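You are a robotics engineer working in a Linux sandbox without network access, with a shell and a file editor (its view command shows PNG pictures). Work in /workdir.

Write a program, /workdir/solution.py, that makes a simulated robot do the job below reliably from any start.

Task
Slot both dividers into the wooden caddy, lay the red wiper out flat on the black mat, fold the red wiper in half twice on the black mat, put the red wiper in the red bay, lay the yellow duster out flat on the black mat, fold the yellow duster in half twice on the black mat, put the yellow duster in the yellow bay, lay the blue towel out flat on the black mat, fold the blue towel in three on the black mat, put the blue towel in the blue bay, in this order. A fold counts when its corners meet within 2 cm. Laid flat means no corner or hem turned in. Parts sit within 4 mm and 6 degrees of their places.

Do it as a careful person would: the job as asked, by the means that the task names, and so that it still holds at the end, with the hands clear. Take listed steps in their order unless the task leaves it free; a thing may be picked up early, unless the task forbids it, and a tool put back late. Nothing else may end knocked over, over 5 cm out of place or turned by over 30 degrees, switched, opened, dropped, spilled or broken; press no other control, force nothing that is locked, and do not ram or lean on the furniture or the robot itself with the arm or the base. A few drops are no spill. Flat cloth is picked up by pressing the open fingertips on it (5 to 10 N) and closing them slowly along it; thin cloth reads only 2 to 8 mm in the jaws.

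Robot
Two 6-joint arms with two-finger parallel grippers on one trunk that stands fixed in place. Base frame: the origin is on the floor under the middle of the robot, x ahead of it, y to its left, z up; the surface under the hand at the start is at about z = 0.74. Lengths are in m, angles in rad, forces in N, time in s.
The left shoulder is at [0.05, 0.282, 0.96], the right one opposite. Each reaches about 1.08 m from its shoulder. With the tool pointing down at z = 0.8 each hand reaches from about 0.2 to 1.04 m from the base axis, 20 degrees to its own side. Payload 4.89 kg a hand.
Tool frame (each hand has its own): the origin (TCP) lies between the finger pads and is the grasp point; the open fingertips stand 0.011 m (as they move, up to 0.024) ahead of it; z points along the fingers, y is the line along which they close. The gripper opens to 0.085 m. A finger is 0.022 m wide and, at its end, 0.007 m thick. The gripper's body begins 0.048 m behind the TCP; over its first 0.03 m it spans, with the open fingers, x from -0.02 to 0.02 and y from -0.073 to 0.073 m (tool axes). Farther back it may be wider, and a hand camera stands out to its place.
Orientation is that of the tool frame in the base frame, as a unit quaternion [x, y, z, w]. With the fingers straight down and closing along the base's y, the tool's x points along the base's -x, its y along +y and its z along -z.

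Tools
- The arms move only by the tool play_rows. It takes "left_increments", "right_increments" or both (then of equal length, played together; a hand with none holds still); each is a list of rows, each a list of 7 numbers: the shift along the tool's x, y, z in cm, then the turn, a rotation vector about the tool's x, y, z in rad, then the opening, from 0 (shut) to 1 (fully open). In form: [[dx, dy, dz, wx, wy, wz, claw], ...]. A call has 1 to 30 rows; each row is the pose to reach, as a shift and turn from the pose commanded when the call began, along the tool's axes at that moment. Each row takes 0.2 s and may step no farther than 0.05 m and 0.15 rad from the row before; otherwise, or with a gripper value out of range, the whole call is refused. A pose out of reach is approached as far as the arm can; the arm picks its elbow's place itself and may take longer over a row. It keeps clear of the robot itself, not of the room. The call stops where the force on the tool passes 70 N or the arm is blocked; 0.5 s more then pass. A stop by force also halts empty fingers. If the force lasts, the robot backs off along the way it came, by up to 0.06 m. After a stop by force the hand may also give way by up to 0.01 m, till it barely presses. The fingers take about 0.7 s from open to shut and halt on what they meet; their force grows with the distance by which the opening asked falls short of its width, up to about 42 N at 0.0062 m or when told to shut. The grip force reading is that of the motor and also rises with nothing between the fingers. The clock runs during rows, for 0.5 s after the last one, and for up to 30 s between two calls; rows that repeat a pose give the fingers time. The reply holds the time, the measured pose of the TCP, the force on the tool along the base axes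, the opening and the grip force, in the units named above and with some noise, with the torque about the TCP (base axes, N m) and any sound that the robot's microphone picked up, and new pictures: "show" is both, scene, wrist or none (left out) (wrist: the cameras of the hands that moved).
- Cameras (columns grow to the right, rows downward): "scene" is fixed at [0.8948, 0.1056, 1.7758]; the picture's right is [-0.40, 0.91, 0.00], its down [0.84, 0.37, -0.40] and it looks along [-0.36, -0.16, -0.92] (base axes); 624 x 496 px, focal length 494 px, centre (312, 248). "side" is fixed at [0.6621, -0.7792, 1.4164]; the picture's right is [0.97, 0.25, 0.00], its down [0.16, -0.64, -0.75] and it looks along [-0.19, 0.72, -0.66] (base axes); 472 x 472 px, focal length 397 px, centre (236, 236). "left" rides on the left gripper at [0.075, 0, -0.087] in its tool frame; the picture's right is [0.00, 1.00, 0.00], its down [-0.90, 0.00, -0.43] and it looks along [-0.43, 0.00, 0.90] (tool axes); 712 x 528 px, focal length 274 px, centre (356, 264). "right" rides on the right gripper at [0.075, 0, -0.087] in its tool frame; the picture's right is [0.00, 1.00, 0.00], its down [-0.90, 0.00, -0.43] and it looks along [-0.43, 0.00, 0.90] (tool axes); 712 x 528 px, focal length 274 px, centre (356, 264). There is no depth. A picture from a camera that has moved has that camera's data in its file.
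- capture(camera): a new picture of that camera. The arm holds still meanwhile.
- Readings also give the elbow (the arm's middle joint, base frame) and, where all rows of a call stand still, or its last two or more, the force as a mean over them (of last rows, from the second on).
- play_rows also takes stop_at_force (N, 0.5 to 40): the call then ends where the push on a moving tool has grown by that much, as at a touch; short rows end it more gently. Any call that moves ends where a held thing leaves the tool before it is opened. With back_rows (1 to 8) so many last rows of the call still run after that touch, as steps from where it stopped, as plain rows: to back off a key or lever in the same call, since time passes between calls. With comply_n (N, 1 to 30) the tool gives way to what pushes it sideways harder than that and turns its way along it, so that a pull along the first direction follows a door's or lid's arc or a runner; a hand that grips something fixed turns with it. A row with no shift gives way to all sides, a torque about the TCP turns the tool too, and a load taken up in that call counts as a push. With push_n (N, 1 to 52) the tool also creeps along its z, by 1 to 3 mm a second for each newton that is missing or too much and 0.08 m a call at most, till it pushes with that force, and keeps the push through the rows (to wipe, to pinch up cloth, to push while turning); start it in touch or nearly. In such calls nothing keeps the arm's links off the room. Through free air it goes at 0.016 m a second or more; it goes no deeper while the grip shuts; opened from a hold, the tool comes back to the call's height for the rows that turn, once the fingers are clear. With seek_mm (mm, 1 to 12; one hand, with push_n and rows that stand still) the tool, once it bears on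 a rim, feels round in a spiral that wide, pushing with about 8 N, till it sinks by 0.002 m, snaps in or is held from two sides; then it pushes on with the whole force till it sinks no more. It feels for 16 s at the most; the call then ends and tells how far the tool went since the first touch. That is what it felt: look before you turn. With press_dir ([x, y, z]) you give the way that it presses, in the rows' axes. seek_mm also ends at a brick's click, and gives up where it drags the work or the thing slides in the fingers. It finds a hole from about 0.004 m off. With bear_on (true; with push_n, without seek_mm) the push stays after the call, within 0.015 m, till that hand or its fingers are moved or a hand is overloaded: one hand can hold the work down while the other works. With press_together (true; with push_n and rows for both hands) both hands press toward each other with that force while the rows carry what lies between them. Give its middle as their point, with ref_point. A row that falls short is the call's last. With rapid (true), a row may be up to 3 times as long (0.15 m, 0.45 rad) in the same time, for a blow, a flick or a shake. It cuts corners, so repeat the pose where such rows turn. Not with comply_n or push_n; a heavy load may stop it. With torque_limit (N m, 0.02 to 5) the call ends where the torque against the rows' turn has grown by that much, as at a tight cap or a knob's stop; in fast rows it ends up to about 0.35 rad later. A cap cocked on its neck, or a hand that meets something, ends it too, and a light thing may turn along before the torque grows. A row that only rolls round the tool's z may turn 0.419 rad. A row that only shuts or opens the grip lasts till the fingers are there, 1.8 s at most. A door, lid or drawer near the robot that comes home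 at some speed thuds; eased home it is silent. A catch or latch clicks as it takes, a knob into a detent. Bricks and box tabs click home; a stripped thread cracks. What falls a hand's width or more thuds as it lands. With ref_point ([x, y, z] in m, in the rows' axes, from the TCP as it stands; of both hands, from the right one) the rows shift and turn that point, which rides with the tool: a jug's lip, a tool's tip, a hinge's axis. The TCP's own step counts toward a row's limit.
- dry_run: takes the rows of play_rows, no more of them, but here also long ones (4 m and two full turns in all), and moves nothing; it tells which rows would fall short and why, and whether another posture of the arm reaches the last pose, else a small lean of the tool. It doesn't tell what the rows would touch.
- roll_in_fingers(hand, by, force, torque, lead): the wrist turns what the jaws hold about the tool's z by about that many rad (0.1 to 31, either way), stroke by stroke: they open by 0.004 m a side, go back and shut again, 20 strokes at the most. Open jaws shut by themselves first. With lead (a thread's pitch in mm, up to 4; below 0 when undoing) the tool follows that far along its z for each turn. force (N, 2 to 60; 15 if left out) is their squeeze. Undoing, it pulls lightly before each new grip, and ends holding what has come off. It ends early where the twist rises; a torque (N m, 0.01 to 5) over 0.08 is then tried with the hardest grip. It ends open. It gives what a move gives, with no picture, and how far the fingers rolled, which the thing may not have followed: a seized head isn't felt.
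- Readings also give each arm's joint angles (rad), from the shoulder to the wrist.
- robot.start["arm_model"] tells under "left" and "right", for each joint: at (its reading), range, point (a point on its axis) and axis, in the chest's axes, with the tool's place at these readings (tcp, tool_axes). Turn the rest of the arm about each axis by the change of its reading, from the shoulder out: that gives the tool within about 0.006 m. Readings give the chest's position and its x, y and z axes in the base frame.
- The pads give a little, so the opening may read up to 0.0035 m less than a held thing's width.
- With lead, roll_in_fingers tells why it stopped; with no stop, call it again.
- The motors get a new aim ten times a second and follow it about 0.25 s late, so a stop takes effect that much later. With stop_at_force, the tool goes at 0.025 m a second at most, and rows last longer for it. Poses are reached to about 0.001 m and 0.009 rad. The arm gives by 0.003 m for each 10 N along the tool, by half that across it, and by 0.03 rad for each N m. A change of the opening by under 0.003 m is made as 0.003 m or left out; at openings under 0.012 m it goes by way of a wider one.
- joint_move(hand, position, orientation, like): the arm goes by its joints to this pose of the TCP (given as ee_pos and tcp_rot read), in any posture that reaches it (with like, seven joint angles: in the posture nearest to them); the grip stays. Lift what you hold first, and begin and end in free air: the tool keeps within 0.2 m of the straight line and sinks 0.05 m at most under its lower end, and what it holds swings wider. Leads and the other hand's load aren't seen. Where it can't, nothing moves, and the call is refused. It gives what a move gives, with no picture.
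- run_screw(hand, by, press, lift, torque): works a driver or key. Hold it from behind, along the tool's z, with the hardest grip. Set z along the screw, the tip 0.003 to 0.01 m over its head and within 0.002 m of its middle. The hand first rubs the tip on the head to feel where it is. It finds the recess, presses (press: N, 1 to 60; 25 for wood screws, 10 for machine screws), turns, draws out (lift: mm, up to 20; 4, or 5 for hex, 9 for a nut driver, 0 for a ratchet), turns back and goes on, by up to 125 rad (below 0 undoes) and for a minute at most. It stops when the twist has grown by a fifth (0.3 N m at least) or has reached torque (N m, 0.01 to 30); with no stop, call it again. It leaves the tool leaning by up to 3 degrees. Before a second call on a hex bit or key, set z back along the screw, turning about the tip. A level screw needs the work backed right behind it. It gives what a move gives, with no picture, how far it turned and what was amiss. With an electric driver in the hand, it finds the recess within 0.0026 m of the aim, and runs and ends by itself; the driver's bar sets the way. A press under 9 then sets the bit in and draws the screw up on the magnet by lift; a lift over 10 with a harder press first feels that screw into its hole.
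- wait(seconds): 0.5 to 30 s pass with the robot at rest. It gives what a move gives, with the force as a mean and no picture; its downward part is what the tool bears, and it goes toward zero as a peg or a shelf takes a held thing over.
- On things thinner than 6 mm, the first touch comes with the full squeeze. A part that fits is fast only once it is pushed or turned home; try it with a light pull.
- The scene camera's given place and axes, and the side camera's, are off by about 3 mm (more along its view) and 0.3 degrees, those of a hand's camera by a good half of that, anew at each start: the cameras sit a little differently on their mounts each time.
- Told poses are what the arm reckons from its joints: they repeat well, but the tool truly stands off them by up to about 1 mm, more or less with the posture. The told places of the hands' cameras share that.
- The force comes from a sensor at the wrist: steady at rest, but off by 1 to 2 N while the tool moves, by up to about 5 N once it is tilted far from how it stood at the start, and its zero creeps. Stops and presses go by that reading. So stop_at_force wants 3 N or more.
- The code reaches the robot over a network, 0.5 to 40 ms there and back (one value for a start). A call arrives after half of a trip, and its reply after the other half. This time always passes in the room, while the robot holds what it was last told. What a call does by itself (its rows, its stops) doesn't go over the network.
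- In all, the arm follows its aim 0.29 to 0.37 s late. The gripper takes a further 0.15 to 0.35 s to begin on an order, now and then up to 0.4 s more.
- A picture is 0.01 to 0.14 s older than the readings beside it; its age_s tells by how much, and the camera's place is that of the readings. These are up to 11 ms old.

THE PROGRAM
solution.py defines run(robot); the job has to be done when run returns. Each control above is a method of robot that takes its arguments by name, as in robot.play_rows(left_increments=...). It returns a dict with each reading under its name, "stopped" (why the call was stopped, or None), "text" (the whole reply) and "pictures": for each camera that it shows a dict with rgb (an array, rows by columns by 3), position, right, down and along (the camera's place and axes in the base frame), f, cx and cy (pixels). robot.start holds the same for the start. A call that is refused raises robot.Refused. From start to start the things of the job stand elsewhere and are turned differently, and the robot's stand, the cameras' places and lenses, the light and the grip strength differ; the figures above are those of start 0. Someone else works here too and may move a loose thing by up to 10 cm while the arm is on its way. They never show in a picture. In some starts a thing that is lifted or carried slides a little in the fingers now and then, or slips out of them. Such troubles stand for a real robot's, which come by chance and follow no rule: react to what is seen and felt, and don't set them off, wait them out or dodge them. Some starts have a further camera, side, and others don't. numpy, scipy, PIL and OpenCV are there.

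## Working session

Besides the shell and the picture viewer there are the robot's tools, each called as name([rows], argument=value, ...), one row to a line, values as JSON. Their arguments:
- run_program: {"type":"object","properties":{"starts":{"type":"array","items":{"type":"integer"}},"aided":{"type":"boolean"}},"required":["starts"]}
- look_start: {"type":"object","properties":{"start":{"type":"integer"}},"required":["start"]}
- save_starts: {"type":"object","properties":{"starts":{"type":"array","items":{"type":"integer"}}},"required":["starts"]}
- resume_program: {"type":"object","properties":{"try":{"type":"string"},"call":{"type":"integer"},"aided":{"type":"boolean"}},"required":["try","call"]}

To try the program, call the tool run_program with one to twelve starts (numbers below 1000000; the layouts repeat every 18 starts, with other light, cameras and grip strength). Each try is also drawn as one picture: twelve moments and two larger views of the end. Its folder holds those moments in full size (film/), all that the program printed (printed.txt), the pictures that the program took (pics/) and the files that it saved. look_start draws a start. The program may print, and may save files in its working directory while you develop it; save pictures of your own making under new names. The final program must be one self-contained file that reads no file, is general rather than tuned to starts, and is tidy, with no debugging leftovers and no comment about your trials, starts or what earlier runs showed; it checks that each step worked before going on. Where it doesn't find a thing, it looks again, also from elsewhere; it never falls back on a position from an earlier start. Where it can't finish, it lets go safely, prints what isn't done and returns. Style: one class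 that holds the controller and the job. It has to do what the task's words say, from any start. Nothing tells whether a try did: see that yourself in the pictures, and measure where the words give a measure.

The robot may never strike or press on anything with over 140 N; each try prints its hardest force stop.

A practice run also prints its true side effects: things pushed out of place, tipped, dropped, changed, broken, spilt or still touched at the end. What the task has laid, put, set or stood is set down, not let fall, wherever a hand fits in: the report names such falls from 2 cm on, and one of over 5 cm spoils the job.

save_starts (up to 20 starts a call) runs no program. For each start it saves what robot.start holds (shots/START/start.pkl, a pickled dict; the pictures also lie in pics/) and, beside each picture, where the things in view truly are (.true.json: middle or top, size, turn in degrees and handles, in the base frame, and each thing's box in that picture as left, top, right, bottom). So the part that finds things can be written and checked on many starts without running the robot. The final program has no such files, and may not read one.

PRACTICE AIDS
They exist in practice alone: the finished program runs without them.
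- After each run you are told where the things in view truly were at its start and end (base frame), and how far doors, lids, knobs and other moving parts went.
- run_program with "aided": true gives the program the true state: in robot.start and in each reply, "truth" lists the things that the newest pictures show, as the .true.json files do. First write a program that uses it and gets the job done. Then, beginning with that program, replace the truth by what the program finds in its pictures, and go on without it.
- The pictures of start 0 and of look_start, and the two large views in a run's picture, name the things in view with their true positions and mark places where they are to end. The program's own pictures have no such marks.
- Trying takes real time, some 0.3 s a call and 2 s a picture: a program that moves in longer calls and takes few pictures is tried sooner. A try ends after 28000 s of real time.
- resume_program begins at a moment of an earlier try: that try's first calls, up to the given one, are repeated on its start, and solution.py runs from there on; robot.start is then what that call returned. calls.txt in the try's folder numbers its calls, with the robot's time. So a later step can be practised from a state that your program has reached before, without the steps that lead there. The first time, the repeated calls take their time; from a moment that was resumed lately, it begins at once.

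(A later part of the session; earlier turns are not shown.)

View /workdir/dev/m_scene0.png

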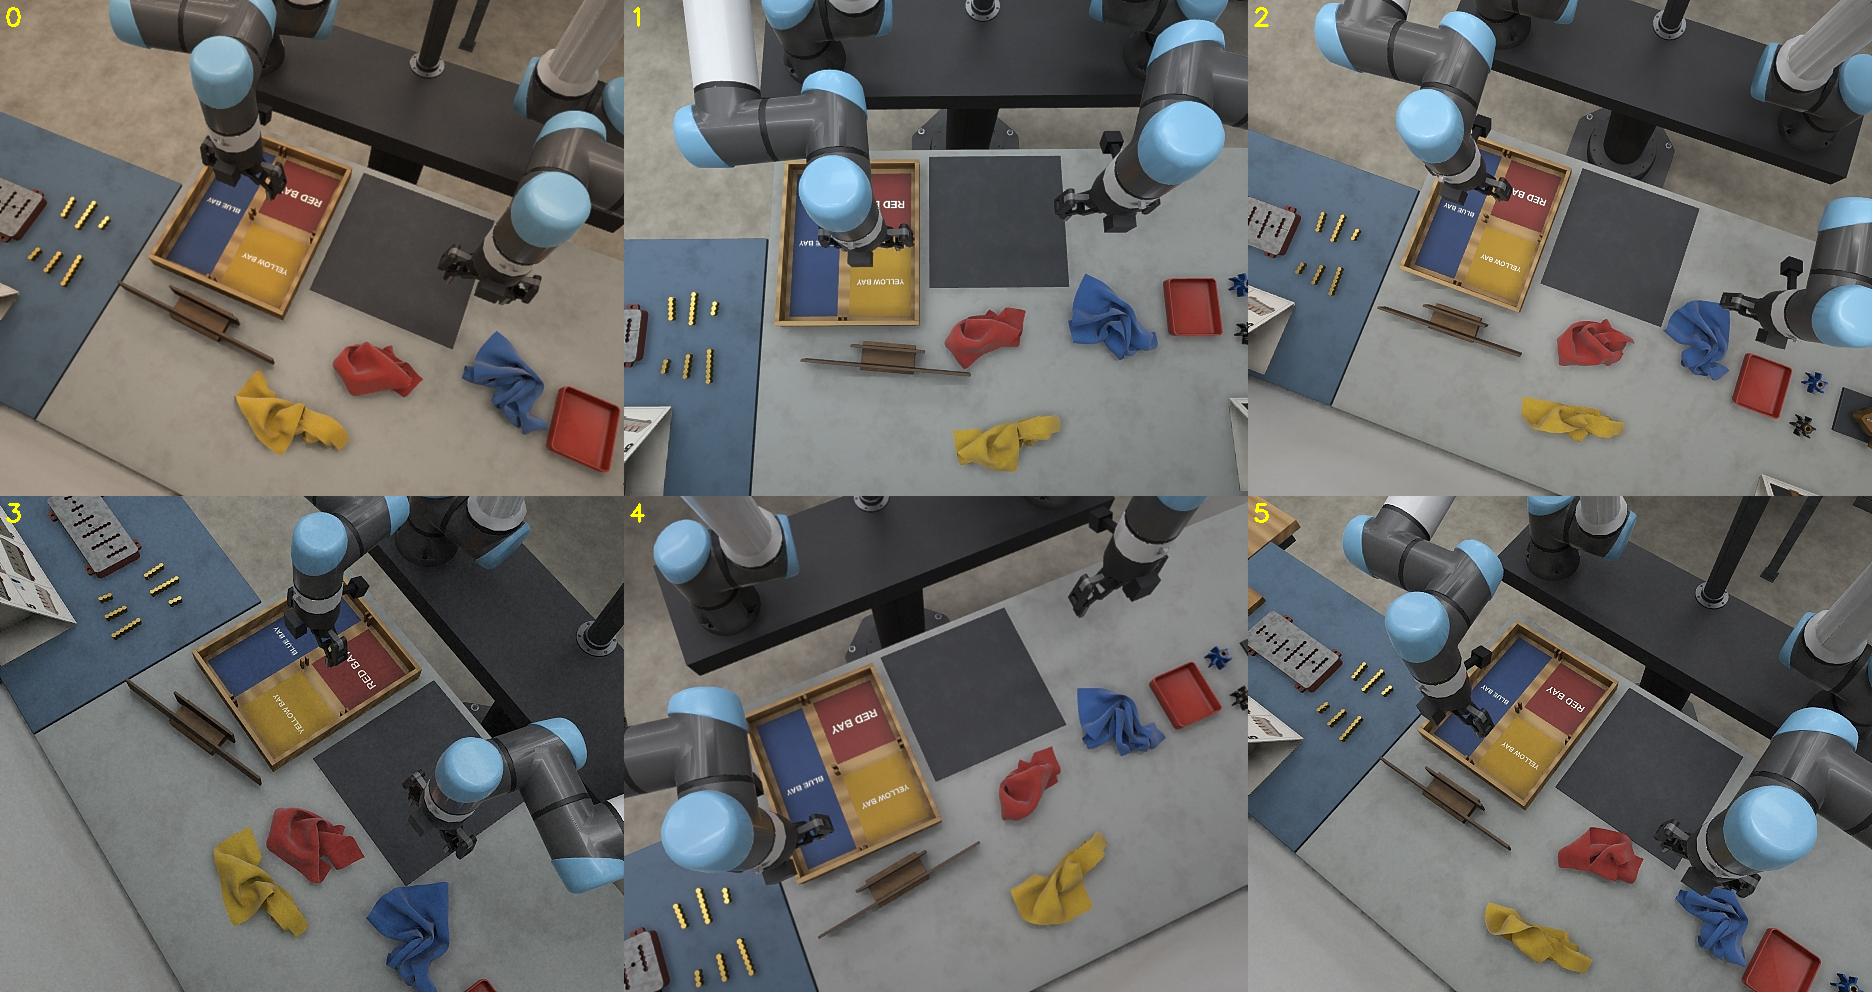

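View /workdir/dev/m_scene1.png

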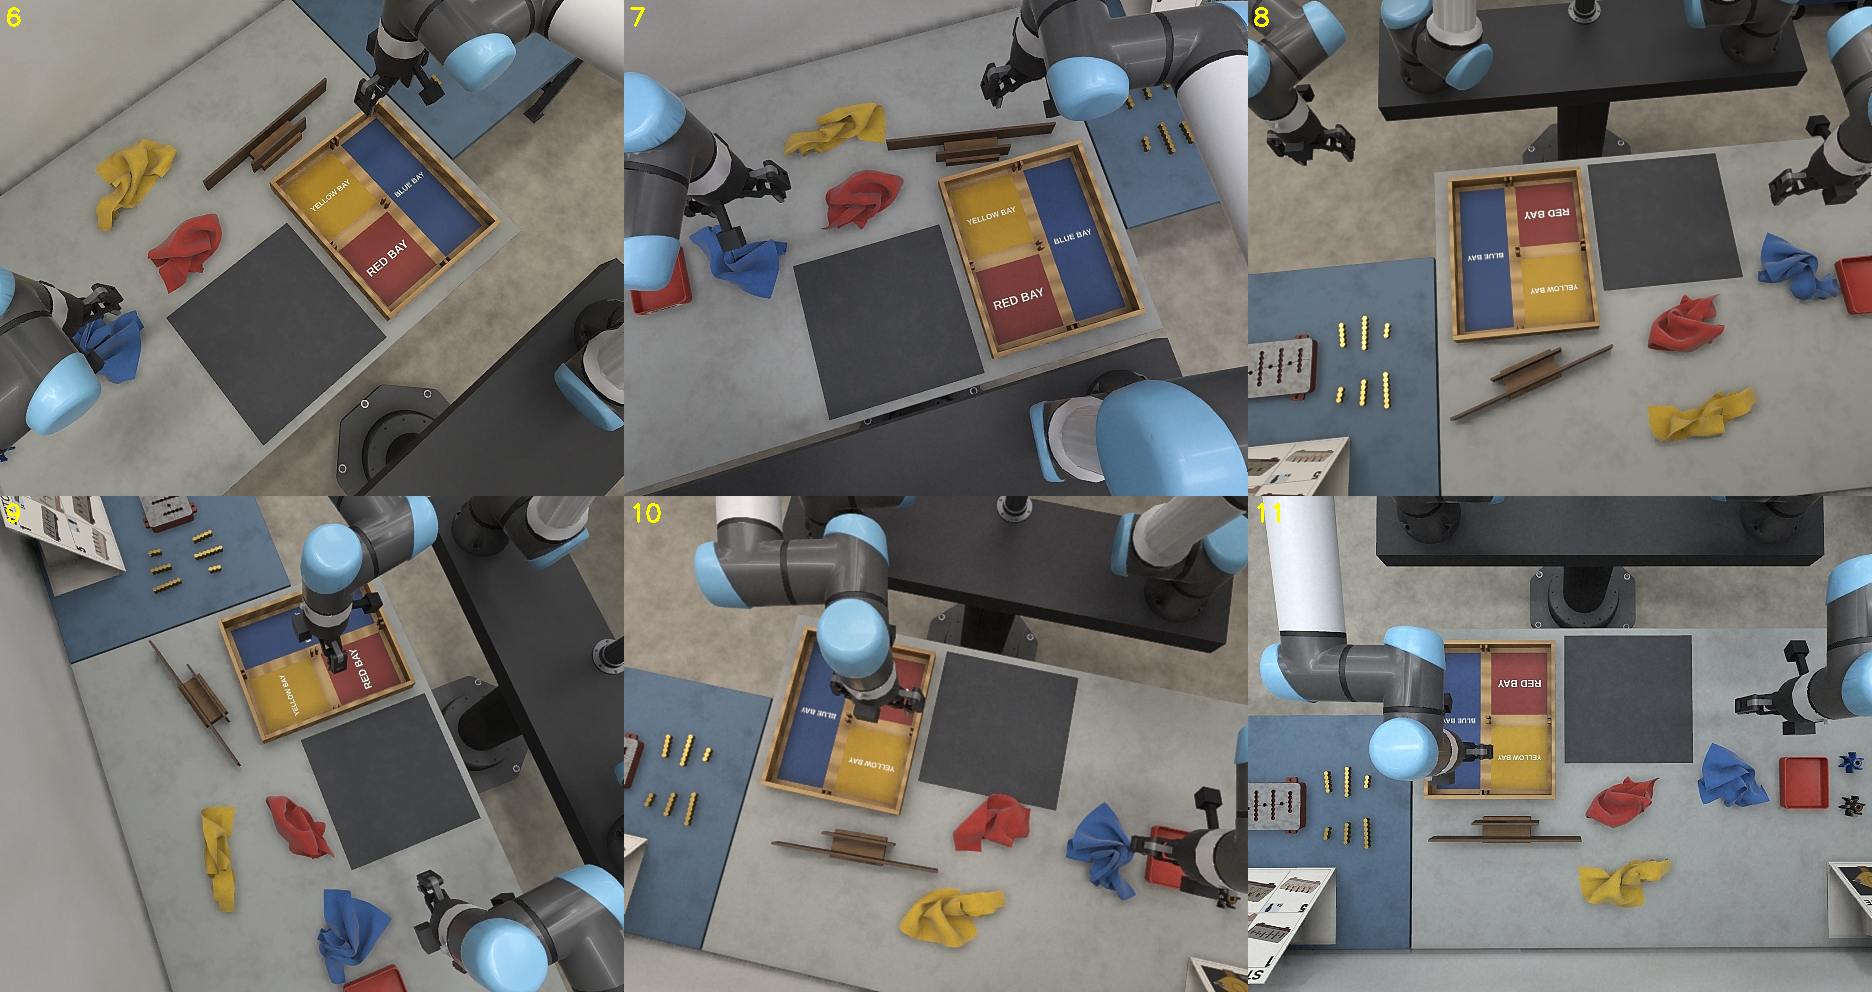

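View /workdir/dev/m_scene2.png

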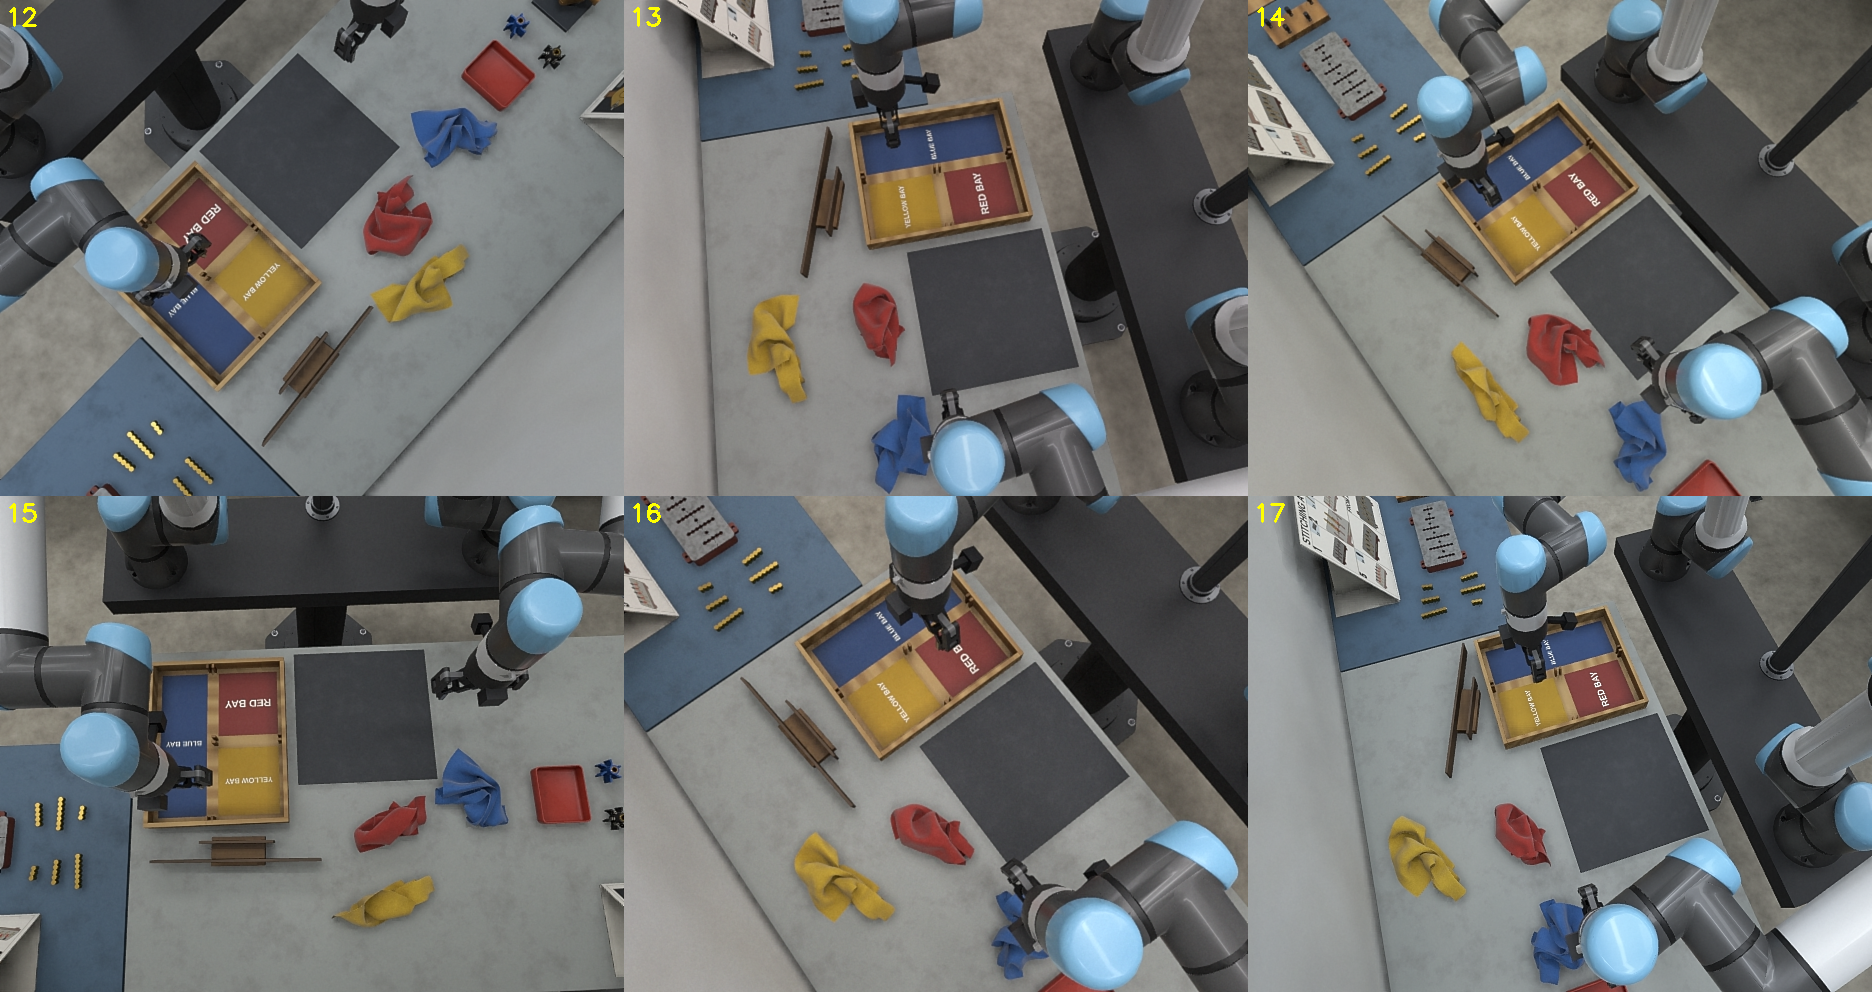

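```bash
cd /workdir && python3 -c "
import json,glob,pickle
for s in range(18):
    T={}
    for f in glob.glob(f'shots/{s}/pics/*.true.json'):
        for t in json.load(open(f))['things']: T[t['name']]=t
    d=pickle.load(open(f'shots/{s}/start.pkl','rb'))
    print('---',s,d['chest position'],d['left_ee_pos'],d['right_ee_pos'])
    for n,t in T.items():
        print('  ',n,t.get('centre',t.get('top')),t.get('size'),t.get('yaw'),t.get('lies_open',''))
"
```

```text
--- 0 [0.0003, -0.0002, 0.9599] [0.5426, 0.2492, 1.0047] [0.5321, -0.1766, 1.0282]
   long divider [0.747, -0.226, 0.772] [0.372, 0.006, 0.048] -93.0 
   short divider [0.707, -0.224, 0.772] [0.163, 0.006, 0.048] -93.0 
   red wiper [0.679, 0.157, 0.757] None None 0.22
   black mat [0.412, 0.125, 0.744] [0.33, 0.33] -90.0 
   red bay [0.372, -0.155, 0.746] [0.162, 0.178] -90.0 
   yellow duster [0.84, 0.041, 0.757] None None 0.27
   yellow bay [0.562, -0.155, 0.746] [0.162, 0.178] -90.0 
   blue towel [0.606, 0.414, 0.757] None None 0.27
   blue bay [0.467, -0.31, 0.746] [0.13, 0.368] -90.0 
   wooden caddy [0.467, -0.225, 0.762] [0.324, 0.394, 0.044] -90.0 
   divider rest [0.727, -0.225, 0.752] [0.12, 0.064, 0.024] -93.0 
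   red scrap tray [0.627, 0.565, 0.756] [0.11, 0.13, 0.032] -90.0 
--- 1 [-0.0002, 0.0, 0.96] [0.5435, 0.1382, 1.0821] [0.5861, -0.2339, 1.0493]
   long divider [0.806, -0.235, 0.772] [0.372, 0.006, 0.048] -95.0 
   short divider [0.766, -0.232, 0.772] [0.163, 0.006, 0.048] -95.0 
   red wiper [0.73, -0.007, 0.757] None None 0.25
   black mat [0.462, 0.025, 0.744] [0.33, 0.33] -90.0 
   red bay [0.422, -0.255, 0.746] [0.162, 0.178] -90.0 
   yellow duster [0.959, 0.036, 0.754] None None 0.26
   yellow bay [0.612, -0.255, 0.746] [0.162, 0.178] -90.0 
   blue towel [0.72, 0.284, 0.754] None None 0.33
   blue bay [0.517, -0.41, 0.746] [0.13, 0.368] -90.0 
   wooden caddy [0.517, -0.325, 0.762] [0.324, 0.394, 0.044] -90.0 
   divider rest [0.786, -0.234, 0.752] [0.12, 0.064, 0.024] -95.0 
--- 2 [-0.0, -0.0, 0.96] [0.6012, 0.3192, 1.0434] [0.5585, -0.2411, 1.0832]
   long divider [0.865, -0.258, 0.772] [0.372, 0.006, 0.048] -88.0 
   short divider [0.825, -0.259, 0.772] [0.163, 0.006, 0.048] -88.0 
   red wiper [0.769, 0.092, 0.758] None None 0.27
   black mat [0.512, 0.075, 0.744] [0.33, 0.33] -90.0 
   red bay [0.472, -0.205, 0.746] [0.162, 0.178] -90.0 
   yellow duster [0.967, 0.114, 0.754] None None 0.25
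   yellow bay [0.662, -0.205, 0.746] [0.162, 0.178] -90.0 
   blue towel [0.684, 0.349, 0.756] None None 0.35
   blue bay [0.567, -0.36, 0.746] [0.13, 0.368] -90.0 
   wooden caddy [0.567, -0.275, 0.762] [0.324, 0.394, 0.044] -90.0 
   red scrap tray [0.727, 0.515, 0.756] [0.11, 0.13, 0.032] -90.0 
   divider rest [0.845, -0.259, 0.752] [0.12, 0.064, 0.024] -88.0 
   blue impeller [0.677, 0.64, 0.758] [0.054, 0.049, 0.036] -78.0 
--- 3 [-0.0001, 0.0001, 0.9599] [0.5409, 0.1473, 1.0404] [0.5148, -0.2215, 1.0676]
   long divider [0.759, -0.328, 0.772] [0.372, 0.006, 0.048] -72.0 
   short divider [0.721, -0.34, 0.772] [0.163, 0.006, 0.048] -72.0 
   red wiper [0.678, 0.01, 0.754] None None 0.3
   black mat [0.412, 0.025, 0.744] [0.33, 0.33] -90.0 
   red bay [0.372, -0.255, 0.746] [0.162, 0.178] -90.0 
   yellow duster [0.821, 0.035, 0.753] None None 0.32
   yellow bay [0.562, -0.255, 0.746] [0.162, 0.178] -90.0 
   blue towel [0.629, 0.283, 0.758] None None 0.33
   blue bay [0.467, -0.41, 0.746] [0.13, 0.368] -90.0 
   wooden caddy [0.467, -0.325, 0.762] [0.324, 0.394, 0.044] -90.0 
   divider rest [0.74, -0.334, 0.752] [0.12, 0.064, 0.024] -72.0 
   red scrap tray [0.627, 0.465, 0.756] [0.11, 0.13, 0.032] -90.0 
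--- 4 [-0.0, 0.0001, 0.9599] [0.5166, 0.2174, 1.0913] [0.6786, -0.4007, 1.0577]
   long divider [0.807, -0.296, 0.772] [0.372, 0.006, 0.048] -84.0 
   short divider [0.767, -0.3, 0.772] [0.163, 0.006, 0.048] -84.0 
   red wiper [0.713, 0.046, 0.756] None None 0.22
   black mat [0.462, 0.025, 0.744] [0.33, 0.33] -90.0 
   red bay [0.422, -0.255, 0.746] [0.162, 0.178] -90.0 
   yellow duster [0.926, 0.032, 0.754] None None 0.3
   yellow bay [0.612, -0.255, 0.746] [0.162, 0.178] -90.0 
   blue towel [0.677, 0.297, 0.757] None None 0.3
   blue bay [0.517, -0.41, 0.746] [0.13, 0.368] -90.0 
   divider rest [0.787, -0.298, 0.752] [0.12, 0.064, 0.024] -84.0 
   wooden caddy [0.517, -0.325, 0.762] [0.324, 0.394, 0.044] -90.0 
   short stitching lock [0.672, -0.64, 0.748] [0.01, 0.032, 0.016] -96.0 
   long stitching lock [0.672, -0.69, 0.748] [0.01, 0.076, 0.016] -90.0 
   medium stitching lock [0.802, -0.69, 0.748] [0.01, 0.054, 0.016] -93.0 
--- 5 [0.0, 0.0, 0.96] [0.6286, 0.2641, 1.0818] [0.6398, -0.198, 1.0463]
   long divider [0.761, -0.22, 0.772] [0.372, 0.006, 0.048] -88.0 
   short divider [0.721, -0.221, 0.772] [0.163, 0.006, 0.048] -88.0 
   red wiper [0.653, 0.142, 0.754] None None 0.25
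   black mat [0.412, 0.125, 0.744] [0.33, 0.33] -90.0 
   red bay [0.372, -0.155, 0.746] [0.162, 0.178] -90.0 
   yellow duster [0.87, 0.131, 0.754] None None 0.21
   yellow bay [0.562, -0.155, 0.746] [0.162, 0.178] -90.0 
   blue towel [0.619, 0.416, 0.759] None None 0.27
   blue bay [0.467, -0.31, 0.746] [0.13, 0.368] -90.0 
   divider rest [0.741, -0.221, 0.752] [0.12, 0.064, 0.024] -88.0 
   wooden caddy [0.467, -0.225, 0.762] [0.324, 0.394, 0.044] -90.0 
   red scrap tray [0.627, 0.565, 0.756] [0.11, 0.13, 0.032] -90.0 
--- 6 [0.0, 0.0001, 0.9602] [0.6659, 0.305, 1.0062] [0.6686, -0.3315, 1.0143]
   long divider [0.863, -0.186, 0.772] [0.372, 0.006, 0.048] -86.0 
   short divider [0.823, -0.188, 0.772] [0.163, 0.006, 0.048] -86.0 
   red wiper [0.763, 0.116, 0.756] None None 0.25
   black mat [0.512, 0.075, 0.744] [0.33, 0.33] -90.0 
   red bay [0.472, -0.205, 0.746] [0.162, 0.178] -90.0 
   yellow duster [0.978, 0.13, 0.754] None None 0.35
   yellow bay [0.662, -0.205, 0.746] [0.162, 0.178] -90.0 
   blue towel [0.725, 0.375, 0.756] None None 0.28
   blue bay [0.567, -0.36, 0.746] [0.13, 0.368] -90.0 
   wooden caddy [0.567, -0.275, 0.762] [0.324, 0.394, 0.044] -90.0 
   red scrap tray [0.727, 0.515, 0.756] [0.11, 0.13, 0.032] -90.0 
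   divider rest [0.843, -0.187, 0.752] [0.12, 0.064, 0.024] -86.0 
   short stitching lock [0.722, -0.59, 0.748] [0.01, 0.032, 0.016] -96.0 
   long stitching lock [0.852, -0.59, 0.748] [0.01, 0.076, 0.016] -87.0 
   blue impeller [0.677, 0.64, 0.758] [0.054, 0.049, 0.036] -78.0 
--- 7 [-0.0001, 0.0, 0.96] [0.5519, 0.0977, 1.0902] [0.616, -0.3571, 1.067]
   long divider [0.693, -0.311, 0.772] [0.372, 0.006, 0.048] -100.0 
   short divider [0.654, -0.304, 0.772] [0.163, 0.006, 0.048] -100.0 
   red wiper [0.625, -0.038, 0.756] None None 0.24
   black mat [0.362, -0.025, 0.744] [0.33, 0.33] -90.0 
   red bay [0.322, -0.305, 0.746] [0.162, 0.178] -90.0 
   yellow duster [0.802, -0.02, 0.753] None None 0.23
   yellow bay [0.512, -0.305, 0.746] [0.162, 0.178] -90.0 
   blue towel [0.586, 0.245, 0.757] None None 0.27
   blue bay [0.417, -0.46, 0.746] [0.13, 0.368] -90.0 
   divider rest [0.673, -0.307, 0.752] [0.12, 0.064, 0.024] -100.0 
   wooden caddy [0.417, -0.375, 0.762] [0.324, 0.394, 0.044] -90.0 
--- 8 [0.0, 0.0, 0.96] [0.6188, 0.2939, 1.0737] [0.4058, -0.5882, 0.9876]
   long divider [0.869, -0.218, 0.772] [0.372, 0.006, 0.048] -72.0 
   short divider [0.831, -0.231, 0.772] [0.163, 0.006, 0.048] -72.0 
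   red wiper [0.775, 0.136, 0.758] None None 0.24
   black mat [0.512, 0.125, 0.744] [0.33, 0.33] -90.0 
   red bay [0.472, -0.155, 0.746] [0.162, 0.178] -90.0 
   yellow duster [0.973, 0.147, 0.753] None None 0.23
   yellow bay [0.662, -0.155, 0.746] [0.162, 0.178] -90.0 
   blue towel [0.685, 0.417, 0.757] None None 0.26
   blue bay [0.567, -0.31, 0.746] [0.13, 0.368] -90.0 
   long stitching lock [0.722, -0.59, 0.748] [0.01, 0.076, 0.016] -90.0 
   short stitching lock [0.722, -0.54, 0.748] [0.01, 0.032, 0.016] -96.0 
   medium stitching lock [0.722, -0.64, 0.748] [0.01, 0.054, 0.016] -84.0 
   red scrap tray [0.727, 0.565, 0.756] [0.11, 0.13, 0.032] -90.0 
--- 9 [-0.0001, 0.0001, 0.9602] [0.5923, 0.3202, 1.0646] [0.5884, -0.186, 1.0516]
   long divider [0.884, -0.261, 0.772] [0.372, 0.006, 0.048] -75.0 
   short divider [0.845, -0.272, 0.772] [0.163, 0.006, 0.048] -75.0 
   red wiper [0.755, 0.108, 0.756] None None 0.21
   black mat [0.512, 0.075, 0.744] [0.33, 0.33] -90.0 
   red bay [0.472, -0.205, 0.746] [0.162, 0.178] -90.0 
   yellow duster [0.954, 0.109, 0.756] None None 0.23
   yellow bay [0.662, -0.205, 0.746] [0.162, 0.178] -90.0 
   blue towel [0.748, 0.371, 0.756] None None 0.29
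   blue bay [0.567, -0.36, 0.746] [0.13, 0.368] -90.0 
   wooden caddy [0.567, -0.275, 0.762] [0.324, 0.394, 0.044] -90.0 
   red scrap tray [0.727, 0.515, 0.756] [0.11, 0.13, 0.032] -90.0 
   divider rest [0.864, -0.267, 0.752] [0.12, 0.064, 0.024] -75.0 
--- 10 [-0.0, -0.0, 0.9601] [0.6824, 0.3433, 1.0726] [0.5375, -0.1588, 1.072]
   long divider [0.824, -0.187, 0.772] [0.372, 0.006, 0.048] -87.0 
   short divider [0.784, -0.189, 0.772] [0.163, 0.006, 0.048] -87.0 
   red wiper [0.691, 0.103, 0.755] None None 0.25
   black mat [0.462, 0.075, 0.744] [0.33, 0.33] -90.0 
   red bay [0.422, -0.205, 0.746] [0.162, 0.178] -90.0 
   yellow duster [0.893, 0.055, 0.755] None None 0.3
   yellow bay [0.612, -0.205, 0.746] [0.162, 0.178] -90.0 
   blue towel [0.706, 0.364, 0.757] None None 0.29
   blue bay [0.517, -0.36, 0.746] [0.13, 0.368] -90.0 
   wooden caddy [0.517, -0.275, 0.762] [0.324, 0.394, 0.044] -90.0 
   red scrap tray [0.677, 0.515, 0.756] [0.11, 0.13, 0.032] -90.0 
   divider rest [0.804, -0.188, 0.752] [0.12, 0.064, 0.024] -87.0 
   cracked impeller [0.737, 0.64, 0.758] [0.054, 0.049, 0.036] -90.0 
   blue impeller [0.627, 0.64, 0.758] [0.054, 0.049, 0.036] -78.0 
--- 11 [-0.0, -0.0, 0.96] [0.5719, 0.2745, 1.0612] [0.6507, -0.296, 1.0322]
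   long divider [0.863, -0.236, 0.772] [0.372, 0.006, 0.048] -90.0 
   short divider [0.823, -0.236, 0.772] [0.163, 0.006, 0.048] -90.0 
   red wiper [0.771, 0.062, 0.756] None None 0.23
   black mat [0.512, 0.075, 0.744] [0.33, 0.33] -90.0 
   red bay [0.472, -0.205, 0.746] [0.162, 0.178] -90.0 
   yellow duster [0.967, 0.075, 0.756] None None 0.29
   yellow bay [0.662, -0.205, 0.746] [0.162, 0.178] -90.0 
   blue towel [0.729, 0.341, 0.755] None None 0.27
   blue bay [0.567, -0.36, 0.746] [0.13, 0.368] -90.0 
   wooden caddy [0.567, -0.275, 0.762] [0.324, 0.394, 0.044] -90.0 
   divider rest [0.843, -0.236, 0.752] [0.12, 0.064, 0.024] -90.0 
   short stitching lock [0.722, -0.59, 0.748] [0.01, 0.032, 0.016] -96.0 
   red scrap tray [0.727, 0.515, 0.756] [0.11, 0.13, 0.032] -90.0 
--- 12 [0.0, -0.0001, 0.9601] [0.5277, 0.1916, 1.0394] [0.5725, -0.3258, 0.9872]
   long divider [0.894, -0.311, 0.772] [0.372, 0.006, 0.048] -85.0 
   short divider [0.854, -0.314, 0.772] [0.163, 0.006, 0.048] -85.0 
   red wiper [0.779, 0.057, 0.755] None None 0.29
   black mat [0.512, 0.025, 0.744] [0.33, 0.33] -90.0 
   red bay [0.472, -0.255, 0.746] [0.162, 0.178] -90.0 
   yellow duster [0.934, 0.006, 0.755] None None 0.28
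   yellow bay [0.662, -0.255, 0.746] [0.162, 0.178] -90.0 
   blue towel [0.756, 0.301, 0.759] None None 0.26
   blue bay [0.567, -0.41, 0.746] [0.13, 0.368] -90.0 
   wooden caddy [0.567, -0.325, 0.762] [0.324, 0.394, 0.044] -90.0 
   divider rest [0.874, -0.313, 0.752] [0.12, 0.064, 0.024] -85.0 
   short stitching lock [0.722, -0.64, 0.748] [0.01, 0.032, 0.016] -96.0 
   red scrap tray [0.727, 0.465, 0.756] [0.11, 0.13, 0.032] -90.0 
--- 13 [-0.0001, -0.0001, 0.9599] [0.5976, 0.3557, 0.9914] [0.6122, -0.2191, 1.02]
   long divider [0.814, -0.199, 0.772] [0.372, 0.006, 0.048] -106.0 
   short divider [0.776, -0.188, 0.772] [0.163, 0.006, 0.048] -106.0 
   red wiper [0.714, 0.115, 0.757] None None 0.22
   black mat [0.462, 0.125, 0.744] [0.33, 0.33] -90.0 
   red bay [0.422, -0.155, 0.746] [0.162, 0.178] -90.0 
   yellow duster [0.938, 0.138, 0.755] None None 0.31
   yellow bay [0.612, -0.155, 0.746] [0.162, 0.178] -90.0 
   blue towel [0.704, 0.37, 0.755] None None 0.25
   blue bay [0.517, -0.31, 0.746] [0.13, 0.368] -90.0 
   wooden caddy [0.517, -0.225, 0.762] [0.324, 0.394, 0.044] -90.0 
   divider rest [0.795, -0.194, 0.752] [0.12, 0.064, 0.024] -106.0 
   red scrap tray [0.677, 0.565, 0.756] [0.11, 0.13, 0.032] -90.0 
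   blue impeller [0.627, 0.69, 0.758] [0.054, 0.049, 0.036] -78.0 
   short stitching lock [0.672, -0.54, 0.748] [0.01, 0.032, 0.016] -96.0 
   cracked impeller [0.737, 0.69, 0.758] [0.054, 0.049, 0.036] -90.0 
--- 14 [0.0, -0.0002, 0.96] [0.5326, 0.1744, 1.0662] [0.557, -0.3228, 0.9958]
   long divider [0.727, -0.31, 0.772] [0.372, 0.006, 0.048] -79.0 
   short divider [0.688, -0.318, 0.772] [0.163, 0.006, 0.048] -79.0 
   red wiper [0.609, 0.018, 0.755] None None 0.31
   black mat [0.362, 0.025, 0.744] [0.33, 0.33] -90.0 
   red bay [0.322, -0.255, 0.746] [0.162, 0.178] -90.0 
   yellow duster [0.814, 0.011, 0.753] None None 0.23
   yellow bay [0.512, -0.255, 0.746] [0.162, 0.178] -90.0 
   blue towel [0.619, 0.292, 0.758] None None 0.25
   blue bay [0.417, -0.41, 0.746] [0.13, 0.368] -90.0 
   wooden caddy [0.417, -0.325, 0.762] [0.324, 0.394, 0.044] -90.0 
   divider rest [0.707, -0.314, 0.752] [0.12, 0.064, 0.024] -79.0 
   short stitching lock [0.572, -0.64, 0.748] [0.01, 0.032, 0.016] -96.0 
   long stitching lock [0.572, -0.69, 0.748] [0.01, 0.076, 0.016] -90.0 
   red scrap tray [0.577, 0.465, 0.756] [0.11, 0.13, 0.032] -90.0 
--- 15 [-0.0, 0.0002, 0.9601] [0.5139, 0.2244, 1.0403] [0.6561, -0.2934, 1.041]
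   long divider [0.793, -0.229, 0.772] [0.372, 0.006, 0.048] -92.0 
   short divider [0.753, -0.228, 0.772] [0.163, 0.006, 0.048] -92.0 
   red wiper [0.727, 0.124, 0.761] None None 0.2
   black mat [0.462, 0.075, 0.744] [0.33, 0.33] -90.0 
   red bay [0.422, -0.205, 0.746] [0.162, 0.178] -90.0 
   yellow duster [0.897, 0.102, 0.757] None None 0.2
   yellow bay [0.612, -0.205, 0.746] [0.162, 0.178] -90.0 
   blue towel [0.677, 0.322, 0.755] None None 0.27
   blue bay [0.517, -0.36, 0.746] [0.13, 0.368] -90.0 
   divider rest [0.773, -0.229, 0.752] [0.12, 0.064, 0.024] -92.0 
   wooden caddy [0.517, -0.275, 0.762] [0.324, 0.394, 0.044] -90.0 
   short stitching lock [0.672, -0.59, 0.748] [0.01, 0.032, 0.016] -96.0 
   long stitching lock [0.802, -0.59, 0.748] [0.01, 0.076, 0.016] -87.0 
   red scrap tray [0.677, 0.515, 0.756] [0.11, 0.13, 0.032] -90.0 
--- 16 [-0.0001, 0.0001, 0.9601] [0.658, 0.2508, 1.086] [0.5271, -0.1901, 1.0884]
   long divider [0.833, -0.249, 0.772] [0.372, 0.006, 0.048] -85.0 
   short divider [0.793, -0.253, 0.772] [0.163, 0.006, 0.048] -85.0 
   red wiper [0.713, 0.085, 0.758] None None 0.23
   black mat [0.462, 0.075, 0.744] [0.33, 0.33] -90.0 
   red bay [0.422, -0.205, 0.746] [0.162, 0.178] -90.0 
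   yellow duster [0.925, 0.059, 0.755] None None 0.3
   yellow bay [0.612, -0.205, 0.746] [0.162, 0.178] -90.0 
   blue towel [0.685, 0.354, 0.757] None None 0.27
   blue bay [0.517, -0.36, 0.746] [0.13, 0.368] -90.0 
   wooden caddy [0.517, -0.275, 0.762] [0.324, 0.394, 0.044] -90.0 
   red scrap tray [0.677, 0.515, 0.756] [0.11, 0.13, 0.032] -90.0 
   divider rest [0.813, -0.251, 0.752] [0.12, 0.064, 0.024] -85.0 
--- 17 [-0.0001, 0.0001, 0.9601] [0.598, 0.4542, 1.0277] [0.5541, -0.0881, 1.0075]
   long divider [0.754, -0.154, 0.772] [0.372, 0.006, 0.048] -110.0 
   short divider [0.717, -0.141, 0.772] [0.163, 0.006, 0.048] -110.0 
   red wiper [0.683, 0.217, 0.758] None None 0.2
   black mat [0.412, 0.175, 0.744] [0.33, 0.33] -90.0 
   red bay [0.372, -0.105, 0.746] [0.162, 0.178] -90.0 
   yellow duster [0.912, 0.21, 0.753] None None 0.31
   yellow bay [0.562, -0.105, 0.746] [0.162, 0.178] -90.0 
   blue towel [0.669, 0.463, 0.756] None None 0.25
   blue bay [0.467, -0.26, 0.746] [0.13, 0.368] -90.0 
   wooden caddy [0.467, -0.175, 0.762] [0.324, 0.394, 0.044] -90.0 
   divider rest [0.735, -0.147, 0.752] [0.12, 0.064, 0.024] -110.0 
   red scrap tray [0.627, 0.615, 0.756] [0.11, 0.13, 0.032] -90.0 
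   blue impeller [0.577, 0.74, 0.758] [0.054, 0.049, 0.036] -78.0 
   cracked impeller [0.687, 0.74, 0.758] [0.054, 0.049, 0.036] -90.0 
```

```bash
cd /workdir && cat > dev/base.py <<'EOF'
import time, pickle
import numpy as np, cv2
from scipy.spatial.transform import Rotation as Rot, Slerp

DOWN = Rot.from_quat([0, 1, 0, 0])
def down(yaw=0.0, pitch=0.0):
    """fingers down, turned by yaw about base z; pitch>0 leans fingertips toward the camera side (tool +x)"""
    return Rot.from_euler('z', yaw) * DOWN * Rot.from_euler('y', pitch)
HANDS=('left','right')
class Dev:
    def __init__(s, robot):
        s.r = robot; s.last = robot.start; s.n=0; s.t0=time.time()
        s.pos={}; s.rot={}; s.claw={}
        for h in HANDS:
            s.sync(h); o=s.last[h+'_opening']; s.claw[h]= 0.0 if s.last[h+'_gripper_force']>10 else min(1,o/0.085)
        s.T={}
        s.take(robot.start)
    def sync(s,h):
        s.pos[h]=np.array(s.last[h+'_ee_pos']); s.rot[h]=Rot.from_quat(s.last[h+'_tcp_rot'])
    def take(s,rep):
        t=rep.get('truth')
        if t:
            if isinstance(t,dict): t=t['things']
            for x in t: s.T[x['name']]=x
    def play(s, paths, verbose=False, **kw):
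        """paths: hand -> list of (pos, rot, claw)"""
        n=max(len(p) for p in paths.values())
        paths={h:list(p)+[p[-1]]*(n-len(p)) for h,p in paths.items()}
        for i in range(0,n,30):
            args={}
            for h,p in paths.items():
                inv=s.rot[h].inv()
                args[h+'_increments']=[[*map(float,inv.apply(np.array(q)-s.pos[h])*100),*map(float,(inv*R).as_rotvec()),float(c)] for q,R,c in p[i:i+30]]
            t=time.time()
            rep=s.r.play_rows(**args,**kw); s.last={**s.last,**rep}
            for h,p in paths.items():
                q,R,c=p[min(i+30,n)-1]; s.pos[h]=np.array(q,float); s.rot[h]=R; s.claw[h]=c
                e=np.array(rep[h+'_ee_pos'])-s.pos[h]; a=(Rot.from_quat(rep[h+'_tcp_rot'])*R.inv()).magnitude()
                print(f"[{rep['clock']:.1f} real {time.time()-t:.1f}] {h} {np.round(rep[h+'_ee_pos'],4)} err {np.round(e*1000,1)} {a:.3f} F {rep[h+'_wrist_force']} open {rep[h+'_opening']} g {rep[h+'_gripper_force']} stop {rep['stopped']}")
                if rep['stopped'] or 'push_n' in kw or np.linalg.norm(e)>0.008 or a>0.05: s.sync(h)
            if verbose: print(rep['text'])
            if rep['stopped']: break
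        return rep
    def line(s,h,pos=None,rot=None,claw=None,step=0.04,turn=0.13,n=None,frm=None):
        p0,R0,c0=frm if frm else (s.pos[h],s.rot[h],s.claw[h])
        pos=p0 if pos is None else np.array(pos,float); rot=R0 if rot is None else rot; claw=c0 if claw is None else claw
        w=(R0.inv()*rot).as_rotvec()
        n=n or max(1,int(np.ceil(max(np.linalg.norm(pos-p0)/step,np.linalg.norm(w)/turn))))
        return [(p0+(pos-p0)*k/n,R0*Rot.from_rotvec(w*k/n),claw) for k in range(1,n+1)]
    def move(s,h,pos=None,rot=None,claw=None,step=0.04,**kw):
        return s.play({h:s.line(h,pos,rot,claw,step)},**kw)
    def move2(s,L,R,step=0.04,**kw):
        n=max(len(s.line('left',*L,step=step)),len(s.line('right',*R,step=step)))
        return s.play({'left':s.line('left',*L,n=n),'right':s.line('right',*R,n=n)},**kw)
    def grip(s,h,c,n=1,**kw):
        c0=s.claw[h]
        return s.play({h:[(s.pos[h],s.rot[h],c0+(c-c0)*k/n) for k in range(1,n+1)]},**kw)
    def cap(s,cam,tag=''):
        t=time.time()
        rep=s.r.capture(camera=cam); s.take(rep); p=rep['pictures'][cam]; s.n+=1
        pickle.dump({'pic':p,'truth':rep.get('truth'),'read':{k:v for k,v in s.last.items() if k.startswith(HANDS)}},open(f'c{s.n:03d}_{cam}_{tag}.pkl','wb'))
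        print('cap',s.n,cam,tag,f'real {time.time()-t:.1f}')
        return p
EOF
cat > dev/e1.py <<'EOF'
def run(robot):
    d=Dev(robot)
    print(robot.start.keys(), type(robot.start['truth']))
    T=d.T
    cad=np.array(T['wooden caddy']['centre']); rest=np.array(T['divider rest']['centre']); red=np.array(T['red wiper']['centre'])
    P=0.445
    def camat(x,y,z,R): return np.array([x,y,z])-R.apply([0.075,0,-0.087])
    R=down(0,P)
    d.move2((camat(red[0]+0.03,red[1]+0.1,1.0,R),R),(camat(cad[0]+0.08,cad[1],1.06,R),R),verbose=True)
    d.cap('right'); d.cap('left')
    d.move2((camat(red[0]+0.03,red[1],0.95,R),R),(camat(rest[0]+0.02,rest[1],1.0,R),R))
    d.cap('right'); d.cap('left')
    d.move2((camat(red[0]+0.03,red[1],0.95,R),R,0),(camat(cad[0]+0.03,cad[1]+0.05,0.93,R),R,0))
    d.grip('left',0)
    d.cap('right'); d.cap('left'); d.cap('side'); d.cap('scene')
EOF
cat dev/base.py dev/e1.py > solution.py
```

```text
(no output)
```

run_program(starts=[0], aided=true)

```text
start 0: the program ran to its end; ended at 7 s after 12 calls; force stops 0; side effects: none; picture: runs/002_start0/film.png
truly, at the start (base frame, m): long divider middle [0.747, -0.226, 0.772], turned -93.0 degrees; short divider middle [0.707, -0.224, 0.772], turned -93.0 degrees; red wiper middle [0.679, 0.157, 0.757], its own corners [[0.66, 0.254, 0.741], [0.626, 0.16, 0.741], [0.69, 0.133, 0.756], [0.663, 0.202, 0.76]], 22% lying open; black mat top [0.412, 0.125, 0.744], turned -90.0 degrees; red bay top [0.372, -0.155, 0.746], turned -90.0 degrees; yellow duster middle [0.84, 0.041, 0.757], its own corners [[0.856, 0.148, 0.744], [0.843, 0.069, 0.741], [0.777, -0.064, 0.741], [0.908, 0.047, 0.741]], 27% lying open; yellow bay top [0.562, -0.155, 0.746], turned -90.0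 degrees; blue towel middle [0.606, 0.414, 0.757], its own corners [[0.647, 0.501, 0.741], [0.653, 0.398, 0.741], [0.601, 0.326, 0.741], [0.5, 0.364, 0.741]], 27% lying open; blue bay top [0.467, -0.31, 0.746], turned -90.0 degrees; wooden caddy middle [0.467, -0.225, 0.762], turned -90.0 degrees; divider rest middle [0.727, -0.225, 0.752], turned -93.0 degrees; red scrap tray middle [0.627, 0.565, 0.756], turned -90.0 degrees
truly, at the end (base frame, m): long divider middle [0.747, -0.226, 0.772], turned -93.0 degrees; short divider middle [0.707, -0.224, 0.772], turned -93.0 degrees; red wiper middle [0.679, 0.157, 0.757], its own corners [[0.66, 0.254, 0.741], [0.626, 0.16, 0.741], [0.69, 0.133, 0.756], [0.663, 0.202, 0.76]], 22% lying open; black mat top [0.412, 0.125, 0.744], turned -90.0 degrees; red bay top [0.372, -0.155, 0.746], turned -90.0 degrees; yellow duster middle [0.84, 0.041, 0.757], its own corners [[0.856, 0.148, 0.744], [0.843, 0.069, 0.741], [0.777, -0.064, 0.741], [0.908, 0.047, 0.741]], 27% lying open; yellow bay top [0.562, -0.155, 0.746], turned -90.0 degrees; blue towel middle [0.606, 0.414, 0.757], its own corners [[0.647, 0.501, 0.741], [0.653, 0.398, 0.741], [0.601, 0.326, 0.741], [0.5, 0.364, 0.741]], 27% lying open; blue bay top [0.467, -0.31, 0.746], turned -90.0 degrees; wooden caddy middle [0.467, -0.225, 0.762], turned -90.0 degrees; divider rest middle [0.727, -0.225, 0.752], turned -93.0 degrees; short stitching lock middle [0.622, -0.54, 0.748], turned -96.0 degrees; long stitching lock middle [0.622, -0.59, 0.748], turned -90.0 degrees; red scrap tray middle [0.627, 0.565, 0.756], turned -90.0 degrees; long stitching lock middle [0.752, -0.54, 0.748], turned -87.0 degrees
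dict_keys(['stopped', 'text', 'clock', 'left_ee_pos', 'left_tcp_rot', 'left_wrist_force', 'left_torque', 'left_opening', 'left_gripper_force', 'left_joint angles', 'left_elbow', 'right_ee_pos', 'right_tcp_rot', 'right_wrist_force', 'right_torque', 'right_opening', 'right_gripper_force', 'right_joint angles', 'right_elbow', 'chest position', 'chest axes', 'truth', 'pictures', 'arm_model']) <class 'list'>
[1.9 real 1.1] left [0.739  0.2567 0.8886] err [-0.2 -0.3 -0.6] 0.003 F [0.0, -0.2, -0.1] open 0.0852 g 0.1 stop None
[1.9 real 1.1] right [ 0.5776 -0.2251  0.9489] err [ 0.4 -0.1 -0.3] 0.005 F [-0.9, -0.7, -0.2] open 0.0852 g 0.1 stop None
clock: 1.9
left_ee_pos: [0.739, 0.2567, 0.8886]
left_tcp_rot: [0.001, 0.975, -0.001, -0.221]
left_wrist_force: [0.0, -0.2, -0.1]
left_torque: [0.01, 0.03, -0.03]
left_opening: 0.0852
left_gripper_force: 0.1
left_joint angles: [0.037, 0.845, 0.0, 0.963, 1.361, 1.553, 0.031]
left_elbow: [0.3771, 0.4009, 1.2419]
right_ee_pos: [0.5776, -0.2251, 0.9489]
right_tcp_rot: [0.001, 0.975, -0.002, -0.222]
right_wrist_force: [-0.9, -0.7, -0.2]
right_torque: [0.04, -0.1, -0.04]
right_opening: 0.0852
right_gripper_force: 0.1
right_joint angles: [0.098, 0.436, 0.0, 1.485, 1.477, 1.531, 0.091]
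right_elbow: [0.238, -0.395, 1.345]
left joints allow a turn about the tool's z of: [2.967, -2.967]
right joints allow a turn about the tool's z of: [2.967, -3.142]
chest position: [0.0005, -0.0003, 0.9599]
chest axes: [[1.0, -0.0001, -0.0002], [0.0001, 1.0, 0.0001], [0.0002, -0.0001, 1.0]]
cap 1 right  real 0.7
cap 2 left  real 0.5
[3.9 real 1.0] left [0.7396 0.1565 0.8396] err [ 0.4 -0.5  0.4] 0.002 F [-0.6, 0.5, 0.1] open 0.0852 g 0.0 stop None
[3.9 real 1.0] right [ 0.777  -0.2247  0.8893] err [-0.2  0.3  0.1] 0.005 F [-0.7, 0.3, 0.2] open 0.0852 g 0.1 stop None
cap 3 right  real 0.7
cap 4 left  real 0.5
[6.1 real 1.3] left [0.7397 0.1568 0.8395] err [ 0.5 -0.2  0.3] 0.004 F [-0.9, 0.4, 0.2] open 0.0 g 34.0 stop None
[6.1 real 1.3] right [ 0.5275 -0.1753  0.8193] err [ 0.3 -0.3  0.1] 0.002 F [-0.4, -0.3, 0.2] open 0.0 g 24.8 stop None
[7.0 real 0.8] left [0.7397 0.1568 0.8395] err [ 0.5 -0.2  0.3] 0.004 F [-0.9, 0.2, 0.1] open 0.0 g 34.0 stop None
cap 5 right  real 0.7
cap 6 left  real 0.6
cap 7 side  real 0.4
cap 8 scene  real 0.5
```

```bash
cd /workdir; ls -R runs | head -60; cat runs/002_start0/calls.txt | cut -c1-200; df -h /workdir
```

```text
runs:
002_start0

runs/002_start0:
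c001_right_.pkl
c002_left_.pkl
c003_right_.pkl
c004_left_.pkl
c005_right_.pkl
c006_left_.pkl
c007_side_.pkl
c008_scene_.pkl
calls.txt
film
film.png
pics
printed.txt
solution.py

runs/002_start0/film:
00_0s.png
01_0s.png
02_6s.png
03_6s.png
04_6s.png
05_6s.png
06_7s.png
07_7s.png
08_7s.png
09_7s.png
10_7s.png
11_7s.png

runs/002_start0/pics:
000_left.json
000_left.png
000_right.json
000_right.png
000_scene.json
000_scene.png
000_side.json
000_side.png
002_right.json
002_right.png
003_left.json
003_left.png
005_right.json
005_right.png
006_left.json
006_left.png
010_right.json
010_right.png
011_left.json
011_left.png
012_side.json
012_side.png
013_scene.json
013_scene.png
1 1.9 s play_rows
2 2.0 s capture
3 2.0 s capture
4 3.9 s play_rows
5 3.9 s capture
6 4.0 s capture
7 6.1 s play_rows
8 7.0 s play_rows
9 7.0 s capture
10 7.1 s capture
11 7.1 s capture
12 7.1 s capture
Filesystem      Size  Used Avail Use% Mounted on
/dev/vda        252G  1.5G   80G   2% /
```

```bash
cd /workdir && cat > dev/mont.py <<'EOF'
import sys,cv2,numpy as np,glob,os
def mont(files,out,cols=3,w=640,h=None):
    ims=[]
    for f in files:
        im=cv2.imread(f) if isinstance(f,str) else f
        hh=h or int(w*528/712)
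        s=min(w/im.shape[1],hh/im.shape[0])
        r=cv2.resize(im,None,fx=s,fy=s,interpolation=cv2.INTER_AREA if s<1 else cv2.INTER_CUBIC)[:hh,:w]
        c=np.zeros((hh,w,3),np.uint8); c[:r.shape[0],:r.shape[1]]=r
        if isinstance(f,str): cv2.putText(c,os.path.basename(f)[:-4],(4,16),0,0.5,(0,255,0),1,cv2.LINE_AA)
        ims.append(c)
    while len(ims)%cols: ims.append(np.zeros_like(ims[0]))
    cv2.imwrite(out,np.vstack([np.hstack(ims[i:i+cols]) for i in range(0,len(ims),cols)]))
if __name__=='__main__':
    mont(sys.argv[3:],'/workdir/dev/m.png',int(sys.argv[1]),int(sys.argv[2]))
EOF
P=runs/002_start0/pics; python3 dev/mont.py 2 900 $P/002_right.png $P/005_right.png $P/010_right.png $P/011_left.png
```

```text
(no output)
```

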